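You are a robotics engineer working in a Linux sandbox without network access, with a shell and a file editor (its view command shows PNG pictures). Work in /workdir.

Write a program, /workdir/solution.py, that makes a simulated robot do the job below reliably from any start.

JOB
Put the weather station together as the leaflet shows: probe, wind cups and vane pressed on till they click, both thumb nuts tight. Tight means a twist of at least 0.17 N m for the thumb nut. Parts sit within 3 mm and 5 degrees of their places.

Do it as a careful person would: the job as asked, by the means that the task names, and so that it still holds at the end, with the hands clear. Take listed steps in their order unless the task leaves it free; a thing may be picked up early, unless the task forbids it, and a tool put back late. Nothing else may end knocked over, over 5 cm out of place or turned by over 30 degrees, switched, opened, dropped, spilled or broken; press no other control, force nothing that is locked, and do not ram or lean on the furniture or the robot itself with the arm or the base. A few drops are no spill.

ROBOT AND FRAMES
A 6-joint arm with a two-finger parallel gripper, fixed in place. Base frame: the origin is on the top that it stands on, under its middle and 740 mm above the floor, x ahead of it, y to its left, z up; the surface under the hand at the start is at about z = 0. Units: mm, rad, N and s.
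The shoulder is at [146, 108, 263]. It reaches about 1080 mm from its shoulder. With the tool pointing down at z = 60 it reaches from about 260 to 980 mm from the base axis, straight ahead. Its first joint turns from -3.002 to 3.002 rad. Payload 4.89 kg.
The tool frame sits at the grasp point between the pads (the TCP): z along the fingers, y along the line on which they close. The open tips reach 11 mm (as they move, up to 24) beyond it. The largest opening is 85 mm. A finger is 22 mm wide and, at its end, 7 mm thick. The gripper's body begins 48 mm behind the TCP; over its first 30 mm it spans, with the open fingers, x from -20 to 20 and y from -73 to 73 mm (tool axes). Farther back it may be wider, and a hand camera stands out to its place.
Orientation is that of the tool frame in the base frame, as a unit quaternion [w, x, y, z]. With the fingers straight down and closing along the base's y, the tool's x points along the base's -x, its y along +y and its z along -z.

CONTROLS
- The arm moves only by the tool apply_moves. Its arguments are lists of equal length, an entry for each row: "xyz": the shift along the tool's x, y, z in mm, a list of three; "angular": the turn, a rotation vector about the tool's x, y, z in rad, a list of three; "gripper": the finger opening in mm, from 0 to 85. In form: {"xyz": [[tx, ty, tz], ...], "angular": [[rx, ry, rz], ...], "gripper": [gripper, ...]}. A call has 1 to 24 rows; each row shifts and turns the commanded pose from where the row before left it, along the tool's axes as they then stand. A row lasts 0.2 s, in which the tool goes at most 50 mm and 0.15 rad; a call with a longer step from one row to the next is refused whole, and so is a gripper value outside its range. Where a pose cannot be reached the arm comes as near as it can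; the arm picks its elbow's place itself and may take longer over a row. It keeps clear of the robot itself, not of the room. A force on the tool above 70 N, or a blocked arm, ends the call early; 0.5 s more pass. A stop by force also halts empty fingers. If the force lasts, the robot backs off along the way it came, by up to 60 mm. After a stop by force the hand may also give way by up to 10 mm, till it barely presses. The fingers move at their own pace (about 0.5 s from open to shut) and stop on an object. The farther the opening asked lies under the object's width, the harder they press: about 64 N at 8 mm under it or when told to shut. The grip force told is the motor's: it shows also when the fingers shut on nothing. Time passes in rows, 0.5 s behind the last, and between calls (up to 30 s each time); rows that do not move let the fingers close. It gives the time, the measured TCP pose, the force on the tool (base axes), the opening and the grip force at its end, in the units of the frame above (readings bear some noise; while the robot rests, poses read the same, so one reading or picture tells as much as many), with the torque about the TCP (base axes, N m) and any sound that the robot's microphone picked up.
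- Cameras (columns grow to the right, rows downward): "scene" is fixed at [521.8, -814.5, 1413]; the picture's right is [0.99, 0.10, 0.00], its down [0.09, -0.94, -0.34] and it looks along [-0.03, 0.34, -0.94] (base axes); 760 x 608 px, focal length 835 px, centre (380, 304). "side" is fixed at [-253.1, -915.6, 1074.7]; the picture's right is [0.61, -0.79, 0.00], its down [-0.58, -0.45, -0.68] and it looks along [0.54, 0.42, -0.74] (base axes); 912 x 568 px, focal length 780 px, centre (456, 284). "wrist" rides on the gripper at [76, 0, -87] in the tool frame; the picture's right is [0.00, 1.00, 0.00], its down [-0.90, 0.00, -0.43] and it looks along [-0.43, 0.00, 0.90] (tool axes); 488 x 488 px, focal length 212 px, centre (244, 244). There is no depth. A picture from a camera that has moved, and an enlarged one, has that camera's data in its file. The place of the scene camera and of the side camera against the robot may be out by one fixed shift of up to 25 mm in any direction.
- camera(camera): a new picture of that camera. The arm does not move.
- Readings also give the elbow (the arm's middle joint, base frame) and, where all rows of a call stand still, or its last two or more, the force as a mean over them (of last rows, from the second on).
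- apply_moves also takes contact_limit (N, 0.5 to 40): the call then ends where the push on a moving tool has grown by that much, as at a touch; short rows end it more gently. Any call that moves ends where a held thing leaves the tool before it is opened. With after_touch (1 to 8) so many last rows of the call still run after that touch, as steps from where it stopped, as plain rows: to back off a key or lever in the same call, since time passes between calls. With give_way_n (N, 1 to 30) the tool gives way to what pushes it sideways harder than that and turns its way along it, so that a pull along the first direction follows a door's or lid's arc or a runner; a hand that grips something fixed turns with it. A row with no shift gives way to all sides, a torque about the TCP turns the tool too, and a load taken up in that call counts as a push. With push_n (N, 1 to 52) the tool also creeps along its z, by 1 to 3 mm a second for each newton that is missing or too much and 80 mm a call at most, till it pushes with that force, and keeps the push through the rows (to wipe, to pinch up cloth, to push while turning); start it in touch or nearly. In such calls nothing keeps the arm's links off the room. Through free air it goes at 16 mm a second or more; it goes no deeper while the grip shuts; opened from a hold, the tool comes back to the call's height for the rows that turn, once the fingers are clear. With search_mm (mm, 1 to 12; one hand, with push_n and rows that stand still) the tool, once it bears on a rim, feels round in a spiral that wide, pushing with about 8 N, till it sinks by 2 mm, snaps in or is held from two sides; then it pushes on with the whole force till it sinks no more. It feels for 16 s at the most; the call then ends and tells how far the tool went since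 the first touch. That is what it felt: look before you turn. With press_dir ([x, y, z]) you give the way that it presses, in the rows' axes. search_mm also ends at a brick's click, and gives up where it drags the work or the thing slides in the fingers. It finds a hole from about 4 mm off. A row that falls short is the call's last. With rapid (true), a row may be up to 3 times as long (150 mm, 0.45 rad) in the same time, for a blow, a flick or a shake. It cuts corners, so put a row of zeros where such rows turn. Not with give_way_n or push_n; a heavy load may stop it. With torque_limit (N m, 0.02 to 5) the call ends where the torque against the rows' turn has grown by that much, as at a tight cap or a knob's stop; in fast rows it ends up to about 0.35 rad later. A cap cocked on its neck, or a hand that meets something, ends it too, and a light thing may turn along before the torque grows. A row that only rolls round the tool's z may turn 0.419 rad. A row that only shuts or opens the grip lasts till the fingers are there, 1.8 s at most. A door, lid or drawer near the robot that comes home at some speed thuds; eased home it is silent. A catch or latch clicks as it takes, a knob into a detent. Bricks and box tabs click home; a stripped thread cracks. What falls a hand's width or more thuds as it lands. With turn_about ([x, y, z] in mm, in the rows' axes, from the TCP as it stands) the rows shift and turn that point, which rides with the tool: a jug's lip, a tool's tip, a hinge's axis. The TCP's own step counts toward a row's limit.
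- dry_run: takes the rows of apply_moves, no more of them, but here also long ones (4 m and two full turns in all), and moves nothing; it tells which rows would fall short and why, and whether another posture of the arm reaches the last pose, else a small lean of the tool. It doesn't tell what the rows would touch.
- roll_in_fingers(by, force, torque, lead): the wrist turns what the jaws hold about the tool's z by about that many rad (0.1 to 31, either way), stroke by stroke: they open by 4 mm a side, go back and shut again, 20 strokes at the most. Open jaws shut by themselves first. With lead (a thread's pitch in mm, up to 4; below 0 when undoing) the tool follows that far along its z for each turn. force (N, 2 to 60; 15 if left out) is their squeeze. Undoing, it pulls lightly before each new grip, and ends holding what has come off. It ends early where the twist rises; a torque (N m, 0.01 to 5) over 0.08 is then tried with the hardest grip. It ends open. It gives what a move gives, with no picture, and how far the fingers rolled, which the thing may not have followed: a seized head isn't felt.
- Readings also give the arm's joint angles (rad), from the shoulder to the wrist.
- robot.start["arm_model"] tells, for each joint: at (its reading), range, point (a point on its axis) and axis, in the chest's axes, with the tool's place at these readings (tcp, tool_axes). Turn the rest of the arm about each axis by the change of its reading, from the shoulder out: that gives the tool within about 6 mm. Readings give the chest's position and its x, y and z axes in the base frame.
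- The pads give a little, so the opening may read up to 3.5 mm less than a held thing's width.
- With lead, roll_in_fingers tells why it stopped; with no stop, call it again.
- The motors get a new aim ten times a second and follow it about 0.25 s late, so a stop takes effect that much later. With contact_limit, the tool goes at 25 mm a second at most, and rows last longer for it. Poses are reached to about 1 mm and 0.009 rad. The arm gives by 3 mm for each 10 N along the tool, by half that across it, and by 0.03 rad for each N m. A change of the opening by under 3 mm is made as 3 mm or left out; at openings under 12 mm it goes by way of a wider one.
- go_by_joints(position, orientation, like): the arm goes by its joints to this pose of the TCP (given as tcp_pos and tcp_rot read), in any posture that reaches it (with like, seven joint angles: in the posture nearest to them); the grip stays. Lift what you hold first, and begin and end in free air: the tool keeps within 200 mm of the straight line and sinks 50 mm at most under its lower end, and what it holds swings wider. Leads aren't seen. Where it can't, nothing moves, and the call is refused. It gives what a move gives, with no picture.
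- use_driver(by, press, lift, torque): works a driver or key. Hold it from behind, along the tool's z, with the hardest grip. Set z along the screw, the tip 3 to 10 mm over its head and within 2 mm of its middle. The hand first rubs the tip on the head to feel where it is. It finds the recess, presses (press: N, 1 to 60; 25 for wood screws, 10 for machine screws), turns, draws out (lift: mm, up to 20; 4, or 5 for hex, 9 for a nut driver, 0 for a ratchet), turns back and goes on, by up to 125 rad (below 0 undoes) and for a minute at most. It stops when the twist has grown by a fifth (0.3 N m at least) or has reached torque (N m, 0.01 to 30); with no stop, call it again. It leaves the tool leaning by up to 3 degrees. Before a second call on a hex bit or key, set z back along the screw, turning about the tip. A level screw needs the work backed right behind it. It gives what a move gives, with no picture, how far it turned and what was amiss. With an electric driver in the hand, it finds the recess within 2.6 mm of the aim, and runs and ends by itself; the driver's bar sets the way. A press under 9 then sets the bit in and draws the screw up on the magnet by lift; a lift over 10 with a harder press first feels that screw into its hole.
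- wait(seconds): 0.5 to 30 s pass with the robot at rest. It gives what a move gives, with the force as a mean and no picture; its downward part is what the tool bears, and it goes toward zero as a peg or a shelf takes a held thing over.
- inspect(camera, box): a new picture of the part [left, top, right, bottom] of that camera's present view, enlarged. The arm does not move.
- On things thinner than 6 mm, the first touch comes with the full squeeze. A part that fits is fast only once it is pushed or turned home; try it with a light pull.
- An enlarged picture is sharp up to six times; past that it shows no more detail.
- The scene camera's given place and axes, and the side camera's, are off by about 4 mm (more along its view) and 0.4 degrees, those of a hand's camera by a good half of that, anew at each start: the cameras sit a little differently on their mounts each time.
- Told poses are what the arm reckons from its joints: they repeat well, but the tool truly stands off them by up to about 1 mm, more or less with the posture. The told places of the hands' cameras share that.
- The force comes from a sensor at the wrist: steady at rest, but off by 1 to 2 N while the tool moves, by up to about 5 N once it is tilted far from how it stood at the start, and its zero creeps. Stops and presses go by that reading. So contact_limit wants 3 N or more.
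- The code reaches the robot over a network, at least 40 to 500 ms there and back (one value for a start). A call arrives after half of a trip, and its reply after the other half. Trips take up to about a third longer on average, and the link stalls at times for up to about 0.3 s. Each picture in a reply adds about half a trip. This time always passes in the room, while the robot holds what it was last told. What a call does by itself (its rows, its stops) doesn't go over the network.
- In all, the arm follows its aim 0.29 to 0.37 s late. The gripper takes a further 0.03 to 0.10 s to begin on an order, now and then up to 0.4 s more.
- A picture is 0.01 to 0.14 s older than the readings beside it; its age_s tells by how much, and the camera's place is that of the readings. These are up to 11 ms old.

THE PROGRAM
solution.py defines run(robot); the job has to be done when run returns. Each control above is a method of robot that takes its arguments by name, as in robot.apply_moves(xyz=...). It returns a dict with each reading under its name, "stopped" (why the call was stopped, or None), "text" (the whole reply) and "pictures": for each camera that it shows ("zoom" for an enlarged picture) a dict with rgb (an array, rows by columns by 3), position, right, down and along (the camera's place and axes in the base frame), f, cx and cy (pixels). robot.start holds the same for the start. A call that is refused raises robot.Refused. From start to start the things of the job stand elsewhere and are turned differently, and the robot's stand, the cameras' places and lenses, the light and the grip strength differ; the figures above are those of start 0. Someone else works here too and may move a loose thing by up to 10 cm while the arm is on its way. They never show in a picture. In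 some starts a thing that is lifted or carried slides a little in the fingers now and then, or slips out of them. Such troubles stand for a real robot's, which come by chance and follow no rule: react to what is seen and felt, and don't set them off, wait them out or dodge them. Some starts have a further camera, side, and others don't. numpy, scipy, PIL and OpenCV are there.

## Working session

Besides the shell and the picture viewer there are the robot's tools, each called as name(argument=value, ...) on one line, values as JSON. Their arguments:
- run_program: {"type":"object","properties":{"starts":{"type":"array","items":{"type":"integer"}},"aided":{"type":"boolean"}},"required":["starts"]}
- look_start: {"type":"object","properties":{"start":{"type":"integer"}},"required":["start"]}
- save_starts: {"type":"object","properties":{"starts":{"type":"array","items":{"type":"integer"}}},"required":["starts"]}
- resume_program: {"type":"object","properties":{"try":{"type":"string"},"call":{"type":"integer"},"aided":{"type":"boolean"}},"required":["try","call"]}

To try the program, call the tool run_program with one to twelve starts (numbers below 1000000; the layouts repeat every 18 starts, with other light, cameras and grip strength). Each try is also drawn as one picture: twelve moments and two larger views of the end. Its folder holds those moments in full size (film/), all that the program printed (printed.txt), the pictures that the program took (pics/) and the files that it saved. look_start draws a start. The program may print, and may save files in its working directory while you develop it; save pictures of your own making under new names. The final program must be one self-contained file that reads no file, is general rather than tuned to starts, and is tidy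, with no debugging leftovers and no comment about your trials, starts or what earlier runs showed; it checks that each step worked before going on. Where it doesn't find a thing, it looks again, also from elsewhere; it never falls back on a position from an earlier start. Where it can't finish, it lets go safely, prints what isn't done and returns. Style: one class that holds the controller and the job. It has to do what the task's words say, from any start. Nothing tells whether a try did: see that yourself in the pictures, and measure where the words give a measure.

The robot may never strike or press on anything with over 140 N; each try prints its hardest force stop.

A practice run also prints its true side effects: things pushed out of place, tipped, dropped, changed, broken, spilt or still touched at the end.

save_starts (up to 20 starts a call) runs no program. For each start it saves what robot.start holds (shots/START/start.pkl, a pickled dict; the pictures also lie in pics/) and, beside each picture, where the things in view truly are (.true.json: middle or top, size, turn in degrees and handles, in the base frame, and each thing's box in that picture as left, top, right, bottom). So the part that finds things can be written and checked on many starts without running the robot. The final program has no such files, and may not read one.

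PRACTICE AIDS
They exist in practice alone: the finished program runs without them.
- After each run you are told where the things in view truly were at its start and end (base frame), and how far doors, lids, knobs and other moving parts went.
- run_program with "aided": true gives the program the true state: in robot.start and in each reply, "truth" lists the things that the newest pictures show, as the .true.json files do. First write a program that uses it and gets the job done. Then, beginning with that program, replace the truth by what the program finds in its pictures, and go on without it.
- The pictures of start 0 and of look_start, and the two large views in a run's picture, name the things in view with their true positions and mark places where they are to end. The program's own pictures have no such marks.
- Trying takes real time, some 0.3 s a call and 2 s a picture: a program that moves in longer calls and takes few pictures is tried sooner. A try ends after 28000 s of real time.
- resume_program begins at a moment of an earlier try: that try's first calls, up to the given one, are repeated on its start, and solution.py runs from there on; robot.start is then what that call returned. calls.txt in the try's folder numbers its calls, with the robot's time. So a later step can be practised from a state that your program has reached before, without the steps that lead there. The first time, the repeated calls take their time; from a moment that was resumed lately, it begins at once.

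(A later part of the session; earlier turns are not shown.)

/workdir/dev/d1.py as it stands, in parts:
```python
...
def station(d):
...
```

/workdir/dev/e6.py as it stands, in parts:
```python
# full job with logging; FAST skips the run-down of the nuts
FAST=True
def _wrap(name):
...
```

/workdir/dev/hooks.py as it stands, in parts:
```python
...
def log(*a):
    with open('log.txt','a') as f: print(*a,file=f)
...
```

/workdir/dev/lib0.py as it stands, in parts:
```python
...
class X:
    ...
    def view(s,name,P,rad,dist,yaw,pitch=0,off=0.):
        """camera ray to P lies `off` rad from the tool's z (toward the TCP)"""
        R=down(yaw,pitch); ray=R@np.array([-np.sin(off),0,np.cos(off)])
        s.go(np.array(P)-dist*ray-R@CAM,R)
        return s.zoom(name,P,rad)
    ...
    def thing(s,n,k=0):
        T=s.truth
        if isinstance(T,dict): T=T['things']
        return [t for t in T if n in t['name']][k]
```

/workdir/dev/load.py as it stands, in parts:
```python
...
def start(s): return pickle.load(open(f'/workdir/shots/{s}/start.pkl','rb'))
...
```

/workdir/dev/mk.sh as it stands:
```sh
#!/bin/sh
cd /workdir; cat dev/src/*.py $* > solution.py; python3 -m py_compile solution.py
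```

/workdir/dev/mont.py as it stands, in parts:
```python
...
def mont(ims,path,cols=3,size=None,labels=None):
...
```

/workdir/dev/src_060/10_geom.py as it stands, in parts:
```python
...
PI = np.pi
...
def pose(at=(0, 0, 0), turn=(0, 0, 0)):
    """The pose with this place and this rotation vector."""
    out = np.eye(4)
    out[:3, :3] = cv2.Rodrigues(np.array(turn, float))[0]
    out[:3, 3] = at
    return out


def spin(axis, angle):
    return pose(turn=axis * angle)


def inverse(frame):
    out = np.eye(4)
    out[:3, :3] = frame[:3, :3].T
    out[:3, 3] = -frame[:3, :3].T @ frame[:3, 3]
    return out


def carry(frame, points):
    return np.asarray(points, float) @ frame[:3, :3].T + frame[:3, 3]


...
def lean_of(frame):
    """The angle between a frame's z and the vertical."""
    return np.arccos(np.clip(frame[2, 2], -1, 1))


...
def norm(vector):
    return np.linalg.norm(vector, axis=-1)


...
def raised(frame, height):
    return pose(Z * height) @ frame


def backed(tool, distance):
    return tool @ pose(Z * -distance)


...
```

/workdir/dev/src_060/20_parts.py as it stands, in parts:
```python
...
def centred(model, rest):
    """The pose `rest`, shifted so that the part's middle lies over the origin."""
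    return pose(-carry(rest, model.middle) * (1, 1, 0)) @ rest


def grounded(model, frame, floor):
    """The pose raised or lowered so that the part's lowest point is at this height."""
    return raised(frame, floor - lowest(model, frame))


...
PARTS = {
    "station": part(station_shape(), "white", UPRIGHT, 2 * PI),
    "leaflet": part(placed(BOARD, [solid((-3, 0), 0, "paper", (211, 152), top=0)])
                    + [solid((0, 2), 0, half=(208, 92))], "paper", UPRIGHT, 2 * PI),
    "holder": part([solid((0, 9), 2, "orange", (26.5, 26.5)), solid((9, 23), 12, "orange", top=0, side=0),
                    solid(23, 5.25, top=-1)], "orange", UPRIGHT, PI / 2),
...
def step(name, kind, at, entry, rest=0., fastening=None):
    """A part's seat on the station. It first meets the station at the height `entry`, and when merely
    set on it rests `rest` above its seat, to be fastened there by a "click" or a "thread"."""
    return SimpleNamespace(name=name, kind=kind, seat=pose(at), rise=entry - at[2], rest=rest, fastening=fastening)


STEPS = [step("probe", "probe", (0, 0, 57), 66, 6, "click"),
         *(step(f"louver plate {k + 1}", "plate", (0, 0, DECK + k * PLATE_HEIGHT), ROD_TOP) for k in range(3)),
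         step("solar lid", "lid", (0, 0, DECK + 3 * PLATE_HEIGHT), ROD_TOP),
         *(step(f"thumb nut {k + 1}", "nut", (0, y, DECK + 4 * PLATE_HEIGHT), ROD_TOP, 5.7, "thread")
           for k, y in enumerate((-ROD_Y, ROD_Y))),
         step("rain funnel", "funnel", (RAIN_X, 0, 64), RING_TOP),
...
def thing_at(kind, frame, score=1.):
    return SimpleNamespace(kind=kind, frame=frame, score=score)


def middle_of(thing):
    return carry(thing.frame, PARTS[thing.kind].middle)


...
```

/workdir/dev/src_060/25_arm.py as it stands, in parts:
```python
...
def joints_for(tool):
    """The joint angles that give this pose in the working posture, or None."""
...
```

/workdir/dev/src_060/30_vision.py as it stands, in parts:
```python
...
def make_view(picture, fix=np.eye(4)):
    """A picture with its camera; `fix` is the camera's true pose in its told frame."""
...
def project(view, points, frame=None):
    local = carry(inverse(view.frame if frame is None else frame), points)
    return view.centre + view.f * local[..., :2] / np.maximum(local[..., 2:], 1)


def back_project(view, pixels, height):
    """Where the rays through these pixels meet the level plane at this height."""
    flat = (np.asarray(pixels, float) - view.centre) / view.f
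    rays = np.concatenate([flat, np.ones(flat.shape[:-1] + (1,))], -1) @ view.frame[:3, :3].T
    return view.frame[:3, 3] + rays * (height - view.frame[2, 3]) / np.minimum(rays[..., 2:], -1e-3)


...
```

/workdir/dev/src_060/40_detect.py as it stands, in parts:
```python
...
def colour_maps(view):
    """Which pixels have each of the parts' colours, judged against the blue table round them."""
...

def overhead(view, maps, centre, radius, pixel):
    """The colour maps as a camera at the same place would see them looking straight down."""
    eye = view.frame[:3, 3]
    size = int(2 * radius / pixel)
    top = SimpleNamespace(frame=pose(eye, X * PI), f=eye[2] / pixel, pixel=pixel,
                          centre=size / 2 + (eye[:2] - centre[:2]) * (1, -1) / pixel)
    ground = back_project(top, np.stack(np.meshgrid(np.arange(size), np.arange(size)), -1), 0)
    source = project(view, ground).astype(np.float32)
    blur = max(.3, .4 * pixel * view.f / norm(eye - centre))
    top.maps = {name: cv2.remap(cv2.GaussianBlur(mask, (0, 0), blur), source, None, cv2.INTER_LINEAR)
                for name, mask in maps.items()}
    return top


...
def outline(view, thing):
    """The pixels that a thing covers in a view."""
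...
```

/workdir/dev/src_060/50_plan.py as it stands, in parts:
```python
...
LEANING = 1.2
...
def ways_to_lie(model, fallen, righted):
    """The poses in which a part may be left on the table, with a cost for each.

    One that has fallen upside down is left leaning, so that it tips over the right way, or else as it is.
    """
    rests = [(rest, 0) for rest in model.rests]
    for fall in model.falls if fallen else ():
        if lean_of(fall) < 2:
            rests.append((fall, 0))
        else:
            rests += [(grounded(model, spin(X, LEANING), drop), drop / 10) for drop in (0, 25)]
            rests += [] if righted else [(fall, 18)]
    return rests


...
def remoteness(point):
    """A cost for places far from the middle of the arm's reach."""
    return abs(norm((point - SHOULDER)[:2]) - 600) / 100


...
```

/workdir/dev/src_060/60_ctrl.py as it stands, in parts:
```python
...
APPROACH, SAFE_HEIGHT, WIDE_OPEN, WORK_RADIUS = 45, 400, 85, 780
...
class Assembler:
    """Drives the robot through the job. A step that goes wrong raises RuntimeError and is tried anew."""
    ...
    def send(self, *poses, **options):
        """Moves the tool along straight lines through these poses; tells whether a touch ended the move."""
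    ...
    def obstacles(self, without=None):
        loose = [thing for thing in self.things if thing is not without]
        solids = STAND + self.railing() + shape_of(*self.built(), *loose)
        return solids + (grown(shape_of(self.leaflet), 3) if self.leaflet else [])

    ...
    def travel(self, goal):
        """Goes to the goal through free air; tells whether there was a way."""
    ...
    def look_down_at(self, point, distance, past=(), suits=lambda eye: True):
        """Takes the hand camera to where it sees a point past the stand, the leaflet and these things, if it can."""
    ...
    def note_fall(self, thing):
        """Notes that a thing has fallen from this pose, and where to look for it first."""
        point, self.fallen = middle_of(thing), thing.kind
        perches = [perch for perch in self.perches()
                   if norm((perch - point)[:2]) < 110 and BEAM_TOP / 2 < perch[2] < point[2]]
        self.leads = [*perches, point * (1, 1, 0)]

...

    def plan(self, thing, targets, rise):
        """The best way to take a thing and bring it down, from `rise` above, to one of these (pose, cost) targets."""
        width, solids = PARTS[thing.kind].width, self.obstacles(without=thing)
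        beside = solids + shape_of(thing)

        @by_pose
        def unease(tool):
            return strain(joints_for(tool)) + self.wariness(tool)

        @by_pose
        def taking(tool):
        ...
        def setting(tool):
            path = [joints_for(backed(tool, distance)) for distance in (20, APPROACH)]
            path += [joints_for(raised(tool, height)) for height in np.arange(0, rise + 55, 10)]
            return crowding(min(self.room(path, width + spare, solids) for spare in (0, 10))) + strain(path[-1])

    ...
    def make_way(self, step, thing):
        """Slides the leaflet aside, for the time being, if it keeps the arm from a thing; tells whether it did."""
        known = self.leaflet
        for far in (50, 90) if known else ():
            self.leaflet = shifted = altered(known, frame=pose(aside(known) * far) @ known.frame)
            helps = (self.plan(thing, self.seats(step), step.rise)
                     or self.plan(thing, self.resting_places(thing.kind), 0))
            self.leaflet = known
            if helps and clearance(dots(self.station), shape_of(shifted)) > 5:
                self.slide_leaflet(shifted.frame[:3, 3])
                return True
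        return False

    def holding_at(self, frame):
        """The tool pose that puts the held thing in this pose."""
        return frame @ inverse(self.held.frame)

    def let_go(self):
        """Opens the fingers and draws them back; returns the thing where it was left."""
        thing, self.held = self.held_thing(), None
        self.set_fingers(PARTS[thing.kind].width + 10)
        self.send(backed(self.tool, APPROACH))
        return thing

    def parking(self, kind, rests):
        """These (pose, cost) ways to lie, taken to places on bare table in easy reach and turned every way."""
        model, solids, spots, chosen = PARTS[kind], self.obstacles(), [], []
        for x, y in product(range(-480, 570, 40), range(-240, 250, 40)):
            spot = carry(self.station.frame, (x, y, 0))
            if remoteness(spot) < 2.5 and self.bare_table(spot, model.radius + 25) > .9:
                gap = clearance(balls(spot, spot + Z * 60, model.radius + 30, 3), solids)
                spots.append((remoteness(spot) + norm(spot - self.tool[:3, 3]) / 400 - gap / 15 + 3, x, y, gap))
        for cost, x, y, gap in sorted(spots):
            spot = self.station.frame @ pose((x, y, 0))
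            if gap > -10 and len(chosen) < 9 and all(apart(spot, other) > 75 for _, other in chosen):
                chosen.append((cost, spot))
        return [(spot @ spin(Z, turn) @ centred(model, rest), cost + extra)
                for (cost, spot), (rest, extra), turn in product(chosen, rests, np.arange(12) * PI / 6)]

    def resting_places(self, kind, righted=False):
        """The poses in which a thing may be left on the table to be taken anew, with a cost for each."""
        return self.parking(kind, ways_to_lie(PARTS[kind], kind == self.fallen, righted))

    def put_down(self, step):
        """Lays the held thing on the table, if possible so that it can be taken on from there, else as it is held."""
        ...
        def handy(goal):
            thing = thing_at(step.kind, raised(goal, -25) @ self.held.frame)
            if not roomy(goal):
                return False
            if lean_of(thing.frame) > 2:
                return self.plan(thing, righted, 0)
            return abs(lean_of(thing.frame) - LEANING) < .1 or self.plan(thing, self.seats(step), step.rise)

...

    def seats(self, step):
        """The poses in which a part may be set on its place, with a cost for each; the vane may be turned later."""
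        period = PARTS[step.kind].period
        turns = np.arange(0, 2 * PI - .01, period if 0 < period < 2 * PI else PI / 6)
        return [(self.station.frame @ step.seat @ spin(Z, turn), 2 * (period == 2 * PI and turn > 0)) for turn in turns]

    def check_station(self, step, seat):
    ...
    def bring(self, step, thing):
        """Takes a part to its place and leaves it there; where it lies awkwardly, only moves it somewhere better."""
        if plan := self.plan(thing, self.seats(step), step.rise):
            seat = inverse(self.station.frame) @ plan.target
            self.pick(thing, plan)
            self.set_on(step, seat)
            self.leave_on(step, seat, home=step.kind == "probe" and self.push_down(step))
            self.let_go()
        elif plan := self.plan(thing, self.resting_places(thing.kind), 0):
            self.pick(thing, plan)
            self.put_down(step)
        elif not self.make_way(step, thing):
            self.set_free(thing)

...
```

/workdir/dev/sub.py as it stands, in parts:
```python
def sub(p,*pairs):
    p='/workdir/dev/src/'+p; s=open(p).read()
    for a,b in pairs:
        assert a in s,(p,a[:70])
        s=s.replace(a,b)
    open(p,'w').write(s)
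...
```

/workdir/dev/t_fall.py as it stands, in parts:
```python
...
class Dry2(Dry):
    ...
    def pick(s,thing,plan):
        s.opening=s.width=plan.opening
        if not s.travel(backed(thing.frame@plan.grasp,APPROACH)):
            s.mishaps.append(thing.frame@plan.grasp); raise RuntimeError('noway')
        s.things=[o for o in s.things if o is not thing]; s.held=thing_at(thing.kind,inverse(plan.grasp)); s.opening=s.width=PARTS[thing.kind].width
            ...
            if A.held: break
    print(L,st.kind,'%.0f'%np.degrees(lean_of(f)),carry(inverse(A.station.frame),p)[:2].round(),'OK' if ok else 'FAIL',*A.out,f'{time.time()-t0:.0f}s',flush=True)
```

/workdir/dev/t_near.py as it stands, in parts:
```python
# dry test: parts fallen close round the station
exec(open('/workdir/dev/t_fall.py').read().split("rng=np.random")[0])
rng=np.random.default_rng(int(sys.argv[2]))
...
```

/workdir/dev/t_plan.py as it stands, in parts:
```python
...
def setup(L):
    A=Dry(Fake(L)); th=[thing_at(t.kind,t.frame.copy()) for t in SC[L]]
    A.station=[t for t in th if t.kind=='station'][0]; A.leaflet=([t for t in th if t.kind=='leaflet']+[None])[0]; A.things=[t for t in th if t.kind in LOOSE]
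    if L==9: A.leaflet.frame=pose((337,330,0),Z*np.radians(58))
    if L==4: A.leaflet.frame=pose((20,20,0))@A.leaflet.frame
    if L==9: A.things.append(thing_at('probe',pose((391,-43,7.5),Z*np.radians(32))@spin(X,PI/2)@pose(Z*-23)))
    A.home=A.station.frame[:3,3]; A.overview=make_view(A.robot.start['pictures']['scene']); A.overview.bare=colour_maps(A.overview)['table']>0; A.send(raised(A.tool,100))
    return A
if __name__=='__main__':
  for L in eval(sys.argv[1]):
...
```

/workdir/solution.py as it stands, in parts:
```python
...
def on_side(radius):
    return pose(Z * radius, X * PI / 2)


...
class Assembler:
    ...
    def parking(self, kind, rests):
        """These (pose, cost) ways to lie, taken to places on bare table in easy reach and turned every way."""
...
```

```bash
cd /workdir; cat > dev/t_nut.py <<'E'
# dry: overturned nut, what is planned and where it is put
exec(open('/workdir/dev/t_fall.py').read().split("rng=np")[0])
def go(L,p,k=6,rest=None):
    A=setup(L); A.__class__=Dry2; st=STEPS[k]; m=PARTS[st.kind]; A.out=[]
    for s in STEPS[:k+1]:
        c=[t for t in A.things if t.kind==s.kind]
        if c: t=min(c,key=lambda t:remoteness(middle_of(t))); A.things=[o for o in A.things if o is not t]; A.overview.bare |= cv2.dilate(outline(A.overview, t).astype(np.uint8), np.ones((19, 19))) > 0
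        if s is not st: A.fitted.append(thing_at(s.kind,s.seat))
    if p is None: p=middle_of(t)*(1,1,0)
    t=thing_at(st.kind,pose(p)@centred(m,m.falls[-1] if rest is None else rest)); A.things.append(t); A.fallen=st.kind
    for r in range(6):
        t0=time.time(); A.look_down_at(np.append(middle_of(t)[:2],8),270,[A.station])
        if pl:=A.plan(t,A.seats(st),st.rise): print(L,'  seat: slants %.0f %.0f'%(np.degrees(PI-lean_of(t.frame@pl.grasp)),np.degrees(PI-lean_of(pl.target@pl.grasp))),f'{time.time()-t0:.0f}s'); break
        pl=A.plan(t,A.resting_places(t.kind),0); t1=time.time()
        if not pl: print(L,'  no plan'); break
        print(L,'plan: slants %.0f %.0f'%(np.degrees(PI-lean_of(t.frame@pl.grasp)),np.degrees(PI-lean_of(pl.target@pl.grasp))),'lean %.0f'%np.degrees(lean_of(pl.target)),pl.target[:3,3].round(),end=' ')
        A.pick(t,pl); A.put_down(st); t=A.things[-1]; print('->',A.out[-1],middle_of(t).round(),carry(inverse(A.station.frame),middle_of(t))[:2].round(),f'{t1-t0:.0f}s {time.time()-t1:.0f}s',flush=True)
if __name__=='__main__':
    go(2,np.array([450,100,0.])); go(2,np.array([670,30,0.]))
E
timeout 550 python3 dev/t_nut.py
```

```text
2 plan: slants 0 0 lean 180 [550. 408.  14.] -> park180 [656.  10.   7.] [ 80. 120.] 15s 0s
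2 plan: slants 55 35 lean 90 [ 535. -100.   12.] -> lean [635. -11.   7.] [110. 120.] 0s 200s
2   seat: slants 0 0 3s
2 plan: slants 55 35 lean 90 [ 535. -100.   12.] -> lean [635. -11.   7.] [110. 120.] 0s 216s
2   seat: slants 0 0 2s
```

```bash
cd /workdir; cmp solution.py dev/final_061.py && echo same; cat > dev/t_nut2.py <<'E'
exec(open('/workdir/dev/t_nut.py').read().split("if __name__=='__main__':\n    go")[0])
for L in eval(sys.argv[1]):
  for k in (5,6):
    A=setup(L); A.__class__=Dry2; st=STEPS[k]; m=PARTS['nut']; A.out=[]
    for s in STEPS[:k+1]:
        c=[t for t in A.things if t.kind==s.kind]
        if c: t=min(c,key=lambda t:remoteness(middle_of(t))); A.things=[o for o in A.things if o is not t]; A.overview.bare |= cv2.dilate(outline(A.overview, t).astype(np.uint8), np.ones((19, 19))) > 0
        if s is not st: A.fitted.append(thing_at(s.kind,s.seat))
    pl=A.parking('nut',[(on_side(12.3),0)]); out=[]; t0=time.time()
    for f,c in pl[:12:2]:
        p=A.plan(thing_at('nut',f),A.seats(st),st.rise)
        out.append('%.0f/%.0f'%(np.degrees(PI-lean_of(f@p.grasp)),np.degrees(PI-lean_of(p.target@p.grasp))) if p else '-')
    print(L,k,*out,f'{time.time()-t0:.0f}s',[carry(inverse(A.station.frame),f[:3,3])[:2].round(-1).astype(int).tolist() for f,c in pl[::12]],flush=True)
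E
(timeout 400 python3 dev/t_nut2.py "(2,0,1)" &  timeout 400 python3 dev/t_nut2.py "(5,7,16)"; wait)
```

```text
same
5 5 - - - - - - 16s [[-160, 170], [-240, 210], [0, -150], [-80, 170], [-80, -150], [-320, 250], [-160, -110], [-320, 170], [-240, -70]]
2 5 - - - - - - 19s [[80, 130], [240, 130], [-120, -230], [-160, -150], [320, 130], [160, 130], [80, -150], [-200, -230], [400, 130]]
5 6 - - - - - - 15s [[-160, 170], [-240, 210], [0, -150], [-80, 170], [-80, -150], [80, -150], [-320, 250], [-160, -110], [-320, 170]]
2 6 - - - - - - 19s [[80, 130], [240, 130], [-120, -230], [-160, -150], [320, 130], [160, 130], [80, -150], [-200, -230], [400, 130]]
7 5 - - - - - - 17s [[280, 130], [240, -110], [320, 50], [0, 170], [360, 210], [360, 130], [-160, -150], [320, -30], [320, -110]]
0 5 - - - - - - 23s [[40, -150], [120, -150], [-80, -150], [-160, -150], [280, 90], [-240, -150], [160, 130], [-320, -150], [-200, -70]]
7 6 - - - - - - 16s [[280, 130], [-80, -150], [240, -110], [320, 50], [0, 170], [360, 210], [360, 130], [-160, -150], [320, -30]]
0 6 - - - - - - 21s [[40, -150], [120, -150], [-80, -150], [-160, -150], [280, 90], [-240, -150], [160, 130], [80, 130], [-320, -150]]
16 5 - - - - - - 20s [[120, -150], [280, 210], [40, -150], [240, 130], [200, -150], [360, 210], [160, 130], [-120, -150], [400, 130]]
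16 6 - - - - - - 19s [[120, -150], [280, 210], [40, -150], [240, 130], [200, -150], [-40, -150], [360, 210], [160, 130], [-120, -150]]
1 5 - - - - - - 26s [[-120, -230], [-120, -150], [-200, -230], [-280, -230], [-280, 10], [400, 250], [40, -110], [40, -230], [480, 250]]
1 6 - - - - - - 25s [[-120, -230], [-80, -150], [-40, -230], [-200, -230], [0, -150], [40, -230], [-280, -230], [-280, 10], [400, 250]]
```

```bash
cd /workdir; cat > /tmp/ed1.py <<'E'
exec(open('/workdir/dev/sub.py').read())
sub('60_ctrl.py',
('''    def plan(self, thing, targets, rise):
        """The best way to take a thing and bring it down, from `rise` above, to one of these (pose, cost) targets."""
''','''    def plan(self, thing, targets, rise=0, short=0):
        """The best way to take a thing and bring it to one of these (pose, cost) targets.

        It comes straight down from `rise` above the target and is let go `short` above it.
        """
'''),
('''            path = [joints_for(backed(tool, distance)) for distance in (20, APPROACH)]
            path += [joints_for(raised(tool, height)) for height in np.arange(0, rise + 55, 10)]
''','''            path = [joints_for(backed(raised(tool, short), distance)) for distance in (20, APPROACH)]
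            path += [joints_for(raised(tool, height)) for height in np.arange(short, rise + 55, 10)]
'''),
('''            helps = (self.plan(thing, self.seats(step), step.rise)
                     or self.plan(thing, self.resting_places(thing.kind), 0))
''','''            helps = self.plan_fitting(step, thing) or self.plan(thing, self.resting_places(thing.kind))
'''),
('return self.plan(thing, righted, 0)','return self.plan(thing, righted)'),
('< .1 or self.plan(thing, self.seats(step), step.rise)','< .1 or self.plan_fitting(step, thing)'),
('if plan := self.plan(thing, self.seats(step), step.rise):','if plan := self.plan_fitting(step, thing):'),
('elif plan := self.plan(thing, self.resting_places(thing.kind), 0):','elif plan := self.plan(thing, self.resting_places(thing.kind)):'),
('''    def seats(self, step):
        """The poses in which a part may be set on its place, with a cost for each; the vane may be turned later."""
        period = PARTS[step.kind].period
        turns = np.arange(0, 2 * PI - .01, period if 0 < period < 2 * PI else PI / 6)
        return [(self.station.frame @ step.seat @ spin(Z, turn), 2 * (period == 2 * PI and turn > 0)) for turn in turns]
''','''    def plan_fitting(self, step, thing):
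        """The best way to take a part and set it on its place, or None; the vane may be turned there later."""
        period, seat = PARTS[step.kind].period, self.station.frame @ step.seat
        turns = np.arange(0, 2 * PI - .01, period if 0 < period < 2 * PI else PI / 6)
        seats = [(seat @ spin(Z, turn), 2 * (period == 2 * PI and turn > 0)) for turn in turns]
        return self.plan(thing, seats, step.rise, step.rest * (step.fastening == "thread"))
'''),
('''        """These (pose, cost) ways to lie, taken to places on bare table in easy reach and turned every way."""
        model, solids, spots, chosen = PARTS[kind], self.obstacles(), [], []
''','''        """These (pose, cost) ways to lie, taken to places on bare table in easy reach and turned every way.

        What may roll is kept away from the table's edge.
        """
        model, solids, spots, chosen = PARTS[kind], self.obstacles(), [], []
        edge = table_outline(self.overview)
'''),
('''                spots.append((remoteness(spot) + norm(spot - self.tool[:3, 3]) / 400 - gap / 15 + 3, x, y, gap))
''','''                risk = 0 if model.period else max(0, 160 - cv2.pointPolygonTest(edge, tuple(spot[:2]), True)) / 25
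                spots.append((remoteness(spot) + norm(spot - self.tool[:3, 3]) / 400 - gap / 15 + risk + 3, x, y, gap))
'''))
sub('50_plan.py',
('''    One that has fallen upside down is left leaning, so that it tips over the right way, or else as it is.
''','''    One that has fallen upside down is left on its side. If it has no side to lie on, it is left leaning,
    so that it tips over the right way. Failing these it is left as it is.
'''),
('''    for fall in model.falls if fallen else ():
        if lean_of(fall) < 2:
            rests.append((fall, 0))
        else:
            rests += [(grounded(model, spin(X, LEANING), drop), drop / 10) for drop in (0, 25)]
            rests += [] if righted else [(fall, 18)]
    return rests
''','''    if fallen and model.falls:
        leaning = [(grounded(model, spin(X, LEANING), drop), drop / 10) for drop in (0, 25)]
        rests += [(fall, 0) for fall in model.falls if lean_of(fall) < 2] or leaning
        rests += [(fall, 18) for fall in model.falls if lean_of(fall) > 2 and not righted]
    return rests
'''))
sub('40_detect.py',
('''def overhead(view, maps,''','''def table_outline(view):
    """The corners, in the base frame, of a convex outline round the largest stretch of bare table in a view."""
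    bare = cv2.morphologyEx(view.bare.astype(np.uint8), cv2.MORPH_OPEN, np.ones((7, 7)))
    largest = max(cv2.findContours(bare, cv2.RETR_EXTERNAL, cv2.CHAIN_APPROX_SIMPLE)[0], key=cv2.contourArea)
    return back_project(view, cv2.convexHull(largest)[:, 0], 0)[:, :2].astype(np.float32)


def overhead(view, maps,'''))
E
python3 /tmp/ed1.py; grep -n "seats(" dev/src/*.py; awk 'length>120' dev/src/*.py
sed -i 's/A\.plan(\([a-z_]*\),A\.seats(st),st\.rise)/A.plan_fitting(st,\1)/; s/A\.plan(thing_at(.nut.,f),A\.seats(st),st\.rise)/A.plan_fitting(st,thing_at("nut",f))/' dev/t_*.py
cat > dev/t_edge.py <<'E'
exec(open('/workdir/dev/load.py').read())
ims=[]
for L in range(18):
    v=make_view(start(L)['pictures']['scene']); v.bare=colour_maps(v)['table']>0
    e=table_outline(v); im=v.rgb.copy(); cv2.polylines(im,[project(v,np.c_[e,0*e[:,0]]).astype(np.int32)],True,(255,255,0),4); ims.append(im)
mont(ims,'/workdir/dev/view/a.png',6,280)
E
python3 dev/t_edge.py; (timeout 400 python3 dev/t_nut2.py "(2,0,1)" &  timeout 400 python3 dev/t_nut.py; wait)
```

```text
2 5 35/58 15/75 53/37 53/37 53/37 53/37 4s [[-120, -230], [-160, -150], [80, -150], [-200, -230], [-200, -70], [320, 50], [-40, -230], [400, 90], [-280, -30]]
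2 6 35/58 15/75 53/37 53/37 53/37 53/37 4s [[-120, -230], [-160, -150], [80, -150], [-200, -230], [-200, -70], [320, 50], [160, -150], [-40, -230], [400, 90]]
0 5 32/58 35/58 46/44 35/58 33/58 33/58 3s [[280, 90], [160, 130], [400, 250], [-200, -70], [80, -110], [-280, -70], [280, -30], [0, -110], [160, -110]]
2 plan: slants 0 0 lean 180 [550. 408.  14.] -> park180 [462. 211.   7.] [  80. -160.] 12s 1s
0 6 32/58 35/58 46/44 35/58 33/58 33/58 3s [[280, 90], [160, 130], [80, 130], [400, 250], [0, 130], [-200, -70], [80, -110], [-280, -70], [280, -30]]
2 plan: slants 48 42 lean 90 [555. 402.  12.] -> park90 [635. 378.  12.] [-160. -160.] 0s 1s
2   seat: slants 39 51 1s
2 plan: slants 55 35 lean 90 [656. 351.  12.] -> park90 [662. 349.  12.] [-160. -120.] 0s 1s
2   seat: slants 46 44 1s
1 5 53/37 46/44 39/51 46/44 53/37 53/37 4s [[-120, -190], [-120, -110], [-200, -230], [-280, 10], [-320, -190], [40, -110], [-40, -110], [-360, -110], [440, 210]]
1 6 53/37 46/44 39/51 46/44 53/37 53/37 5s [[-120, -190], [-40, -190], [-120, -110], [-40, -110], [-200, -230], [40, -150], [-280, 10], [-320, -190], [-360, -110]]
```

View /workdir/dev/view/a.png

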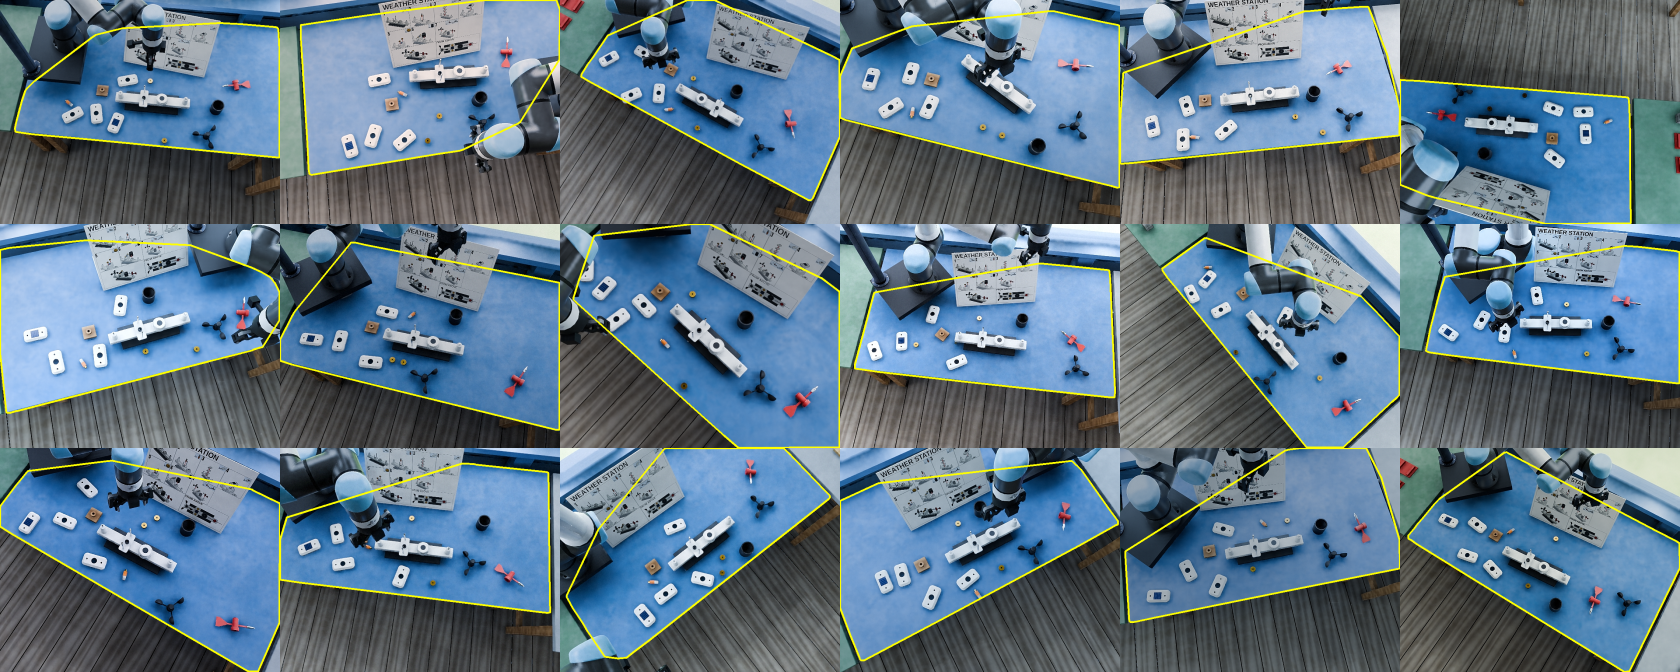

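```bash
cd /workdir; sed -i 's/^FAST=True/FAST=False/' dev/e6.py; cat > dev/nut.py <<'E'


# dev: nut 1 is first laid on its side, nut 2 and the funnel upside down
_bring=Assembler.bring; _S={}
def bring(self,step,thing):
    n=_S[self.done]=_S.get(self.done,0)+1; m=PARTS[step.kind]
    todo={5:m.falls[:1],6:m.falls,7:m.falls if self.station.frame[0,3]>500 else []}.get(self.done,[])
    if n<=len(todo):
        plan=self.plan(thing,self.parking(step.kind,[(todo[n-1],0)]))
        if plan:
            log('DROP to',np.degrees(lean_of(todo[n-1])).round()); self.pick(thing,plan)
            if self.travel(raised(self.holding_at(plan.target),25)):
                self.send(raised(self.tool,-29),contact_limit=4); self.note_fall(self.let_go())
            raise RuntimeError('DROPPED %d'%n)
    return _bring(self,step,thing)
Assembler.bring=bring
E
dev/mk.sh dev/hooks.py dev/nut.py dev/e6.py
```

```text
(no output)
```

run_program(starts=[278,279,280,281,282,290], aided=true)

```text
start 278: the program ran to its end; ended at 1316 s after 594 calls; force stops 0; side effects: none; picture: runs/062_start278/film.png
truly, at the start (base frame, mm): weather station base middle [576.0, 163.0, 66.0], turned 42.0 degrees; louver plate middle [242.0, -302.0, 8.0], turned 90.0 degrees; louver plate middle [414.0, -73.0, 8.0], turned -51.0 degrees; louver plate middle [463.0, -179.0, 8.0], turned 35.0 degrees; solar lid middle [328.0, -230.0, 9.0], turned -132.0 degrees; rain funnel middle [507.0, 311.0, 30.0], turned 18.0 degrees; temperature probe middle [571.0, 2.0, 8.0], turned 41.0 degrees; thumb nut middle [735.0, 65.0, 7.0], turned 147.0 degrees; thumb nut middle [381.0, 119.0, 7.0], turned -122.0 degrees; wind cup wheel middle [773.0, 349.0, 25.0], turned 50.0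 degrees; wind vane middle [813.0, 484.0, 14.0], turned -53.0 degrees; probe holder middle [361.0, -7.0, 12.0], turned 45.0 degrees; weather station leaflet middle [303.0, 371.0, 133.0], turned 52.0 degrees
truly, at the end (base frame, mm): weather station base middle [576.0, 163.0, 66.0], turned 42.0 degrees; louver plate middle [544.0, 134.0, 96.0], turned -138.0 degrees; louver plate middle [544.0, 134.0, 64.0], turned -139.0 degrees; louver plate middle [544.0, 134.0, 80.0], turned 42.0 degrees; solar lid middle [544.0, 134.0, 113.0], turned -138.0 degrees; rain funnel middle [608.0, 191.0, 94.0], turned 32.0 degrees; temperature probe middle [544.0, 134.0, 80.0], turned -140.0 degrees; thumb nut middle [565.0, 111.0, 127.0], turned 178.0 degrees; thumb nut middle [523.0, 158.0, 127.0], turned -179.0 degrees; wind cup wheel middle [472.0, 70.0, 120.0], turned 42.0 degrees; wind vane middle [690.0, 264.0, 120.0], turned 41.0 degrees; weather station leaflet middle [303.0, 371.0, 133.0], turned 52.0 degrees
louver plate 3: the fingers did not close on the plate
thumb nut 1: DROPPED 1
rain funnel: DROPPED 1
The weather station is assembled.

start 279: the program ran to its end; ended at 1089 s after 434 calls; force stops 0; side effects: none; picture: runs/062_start279/film.png
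truly, at the start (base frame, mm): weather station base middle [511.0, 78.0, 66.0], turned 44.0 degrees; louver plate middle [196.0, -58.0, 8.0], turned 39.0 degrees; louver plate middle [483.0, -115.0, 8.0], turned -15.0 degrees; louver plate middle [178.0, -402.0, 8.0], turned 76.0 degrees; solar lid middle [220.0, -268.0, 9.0], turned 56.0 degrees; rain funnel middle [520.0, 279.0, 30.0], turned -23.0 degrees; temperature probe middle [391.0, -43.0, 8.0], turned -148.0 degrees; thumb nut middle [283.0, -222.0, 7.0], turned -144.0 degrees; thumb nut middle [367.0, 120.0, 7.0], turned -51.0 degrees; wind cup wheel middle [887.0, 329.0, 25.0], turned 22.0 degrees; wind vane middle [756.0, 412.0, 14.0], turned 12.0 degrees; weather station leaflet middle [276.0, 298.0, 133.0], turned 56.0 degrees
truly, at the end (base frame, mm): weather station base middle [536.0, 104.0, 66.0], turned 44.0 degrees; louver plate middle [133.0, -116.0, 8.0], turned 35.0 degrees; louver plate middle [505.0, 74.0, 64.0], turned 44.0 degrees; louver plate middle [505.0, 75.0, 80.0], turned 43.0 degrees; solar lid middle [220.0, -268.0, 9.0], turned 56.0 degrees; rain funnel middle [520.0, 279.0, 30.0], turned -23.0 degrees; temperature probe middle [505.0, 74.0, 80.0], turned -136.0 degrees; thumb nut middle [283.0, -222.0, 7.0], turned -144.0 degrees; thumb nut middle [367.0, 120.0, 7.0], turned -51.0 degrees; wind cup wheel middle [887.0, 329.0, 25.0], turned 22.0 degrees; wind vane middle [756.0, 412.0, 14.0], turned 12.0 degrees; weather station leaflet middle [275.0, 299.0, 133.0], turned 56.0 degrees
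louver plate 3: the plate is no longer where it was
louver plate 3: the fingers cannot get at the plate
louver plate 3: no loose plate is to be seen
louver plate 3: no loose plate is to be seen
louver plate 3: no loose plate is to be seen
louver plate 3: no loose plate is to be seen
Stopped: the louver plate 3 could not be fitted. Not done: louver plate 3, solar lid, thumb nut 1, thumb nut 2, rain funnel, wind cups, wind vane.

start 280: the program ran to its end; ended at 1601 s after 609 calls; force stops 0; side effects: none; picture: runs/062_start280/film.png
truly, at the start (base frame, mm): weather station base middle [597.0, 160.0, 66.0], turned 45.0 degrees; louver plate middle [463.0, 218.0, 8.0], turned 67.0 degrees; louver plate middle [461.0, -112.0, 8.0], turned 35.0 degrees; louver plate middle [387.0, -275.0, 8.0], turned 123.0 degrees; solar lid middle [298.0, -205.0, 9.0], turned -123.0 degrees; rain funnel middle [659.0, 500.0, 30.0], turned -55.0 degrees; temperature probe middle [231.0, -211.0, 7.0], turned -171.0 degrees; thumb nut middle [673.0, -12.0, 7.0], turned 174.0 degrees; thumb nut middle [761.0, 411.0, 7.0], turned 23.0 degrees; wind cup wheel middle [790.0, 162.0, 25.0], turned 146.0 degrees; wind vane middle [879.0, 546.0, 14.0], turned -58.0 degrees; weather station leaflet middle [280.0, 358.0, 133.0], turned 55.0 degrees; probe holder middle [361.0, -7.0, 12.0], turned 45.0 degrees
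truly, at the end (base frame, mm): weather station base middle [596.0, 160.0, 66.0], turned 45.0 degrees; louver plate middle [567.0, 129.0, 64.0], turned 45.0 degrees; louver plate middle [566.0, 130.0, 96.0], turned 45.0 degrees; louver plate middle [567.0, 130.0, 80.0], turned -135.0 degrees; solar lid middle [567.0, 130.0, 113.0], turned -135.0 degrees; rain funnel middle [627.0, 190.0, 94.0], turned -34.0 degrees; temperature probe middle [566.0, 130.0, 81.0], turned -31.0 degrees; thumb nut middle [589.0, 107.0, 127.0], turned -139.0 degrees; thumb nut middle [544.0, 152.0, 127.0], turned -139.0 degrees; wind cup wheel middle [476.0, 56.0, 120.0], turned 165.0 degrees; wind vane middle [704.0, 268.0, 120.0], turned 45.0 degrees; weather station leaflet middle [280.0, 357.0, 133.0], turned 55.0 degrees
thumb nut 1: DROPPED 1
thumb nut 2: it has slipped out of the fingers
rain funnel: DROPPED 1
The weather station is assembled.

start 281: the program ran to its end; ended at 1077 s after 470 calls; force stops 0; side effects: none; picture: runs/062_start281/film.png
truly, at the start (base frame, mm): weather station base middle [483.0, 65.0, 66.0], turned 52.0 degrees; louver plate middle [296.0, 88.0, 8.0], turned 62.0 degrees; louver plate middle [356.0, -161.0, 8.0], turned 46.0 degrees; louver plate middle [232.0, -214.0, 8.0], turned -155.0 degrees; solar lid middle [182.0, -385.0, 9.0], turned -71.0 degrees; rain funnel middle [634.0, 275.0, 30.0], turned -107.0 degrees; temperature probe middle [474.0, -187.0, 8.0], turned -21.0 degrees; thumb nut middle [430.0, 179.0, 7.0], turned -66.0 degrees; thumb nut middle [691.0, 96.0, 7.0], turned -69.0 degrees; wind cup wheel middle [786.0, 253.0, 25.0], turned 47.0 degrees; wind vane middle [606.0, 437.0, 14.0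], turned -144.0 degrees; probe holder middle [290.0, -78.0, 12.0], turned 45.0 degrees
truly, at the end (base frame, mm): weather station base middle [483.0, 65.0, 66.0], turned 51.0 degrees; louver plate middle [457.0, 31.0, 96.0], turned 51.0 degrees; louver plate middle [456.0, 31.0, 64.0], turned 51.0 degrees; louver plate middle [457.0, 31.0, 80.0], turned -129.0 degrees; solar lid middle [457.0, 32.0, 113.0], turned 51.0 degrees; rain funnel middle [509.0, 98.0, 94.0], turned -179.0 degrees; temperature probe middle [456.0, 31.0, 80.0], turned -128.0 degrees; thumb nut middle [481.0, 11.0, 127.0], turned -132.0 degrees; thumb nut middle [431.0, 51.0, 127.0], turned -110.0 degrees; wind cup wheel middle [396.0, -44.0, 120.0], turned 51.0 degrees; wind vane middle [578.0, 184.0, 120.0], turned 51.0 degrees; weather station leaflet middle [292.0, 346.0, 133.0], turned 48.0 degrees
thumb nut 1: the nut is no longer where it was
thumb nut 1: it has slipped out of the fingers
The weather station is assembled.

start 282: the program ran to its end; ended at 3654 s after 1058 calls; force stops 0; side effects: none; picture: runs/062_start282/film.png
truly, at the start (base frame, mm): weather station base middle [567.0, 131.0, 66.0], turned 46.0 degrees; louver plate middle [222.0, -8.0, 8.0], turned 118.0 degrees; louver plate middle [566.0, -51.0, 8.0], turned -31.0 degrees; louver plate middle [354.0, -136.0, 8.0], turned -40.0 degrees; solar lid middle [323.0, -288.0, 9.0], turned -134.0 degrees; rain funnel middle [533.0, 366.0, 30.0], turned 23.0 degrees; temperature probe middle [656.0, 58.0, 8.0], turned -27.0 degrees; thumb nut middle [466.0, 193.0, 7.0], turned 54.0 degrees; thumb nut middle [447.0, 256.0, 7.0], turned -175.0 degrees; wind cup wheel middle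 [849.0, 200.0, 25.0], turned -7.0 degrees; wind vane middle [963.0, 429.0, 14.0], turned -115.0 degrees; weather station leaflet middle [371.0, 422.0, 133.0], turned 45.0 degrees; probe holder middle [361.0, -7.0, 12.0], turned 45.0 degrees
truly, at the end (base frame, mm): 
probe: it has slipped out of the fingers
louver plate 1: it has slipped out of the fingers
louver plate 3: it has slipped out of the fingers
thumb nut 2: it has slipped out of the fingers
thumb nut 2: DROPPED 2
thumb nut 2: it has slipped out of the fingers
thumb nut 2: it has slipped out of the fingers
Stopped: the thumb nut 2 could not be fitted. Not done: thumb nut 2, rain funnel, wind cups, wind vane.

start 290: the program ran to its end; ended at 1634 s after 626 calls; force stops 0; side effects: none; picture: runs/062_start290/film.png
truly, at the start (base frame, mm): weather station base middle [600.0, 122.0, 66.0], turned -136.0 degrees; louver plate middle [233.0, -118.0, 8.0], turned -47.0 degrees; louver plate middle [465.0, -98.0, 8.0], turned -110.0 degrees; louver plate middle [436.0, -232.0, 8.0], turned 8.0 degrees; solar lid middle [213.0, -297.0, 9.0], turned 15.0 degrees; rain funnel middle [571.0, 272.0, 30.0], turned -2.0 degrees; temperature probe middle [560.0, -70.0, 8.0], turned -99.0 degrees; thumb nut middle [438.0, 89.0, 7.0], turned -120.0 degrees; thumb nut middle [688.0, 37.0, 7.0], turned 0.0 degrees; wind cup wheel middle [871.0, 290.0, 25.0], turned -53.0 degrees; wind vane middle [796.0, 480.0, 14.0], turned 171.0 degrees; probe holder middle [361.0, -7.0, 12.0], turned 45.0 degrees
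truly, at the end (base frame, mm): weather station base middle [599.0, 122.0, 66.0], turned -136.0 degrees; louver plate middle [630.0, 151.0, 96.0], turned -136.0 degrees; louver plate middle [630.0, 152.0, 64.0], turned -136.0 degrees; louver plate middle [631.0, 152.0, 80.0], turned 44.0 degrees; solar lid middle [630.0, 151.0, 113.0], turned 44.0 degrees; rain funnel middle [569.0, 93.0, 94.0], turned 135.0 degrees; temperature probe middle [630.0, 152.0, 80.0], turned -136.0 degrees; thumb nut middle [652.0, 129.0, 127.0], turned -134.0 degrees; thumb nut middle [608.0, 175.0, 127.0], turned -30.0 degrees; wind cup wheel middle [722.0, 225.0, 120.0], turned -16.0 degrees; wind vane middle [490.0, 16.0, 120.0], turned -137.0 degrees; probe holder middle [361.0, -7.0, 12.0], turned 45.0 degrees
thumb nut 2: DROPPED 1
rain funnel: it has slipped out of the fingers
wind vane: the wind vane would not go on
The weather station is assembled.
```

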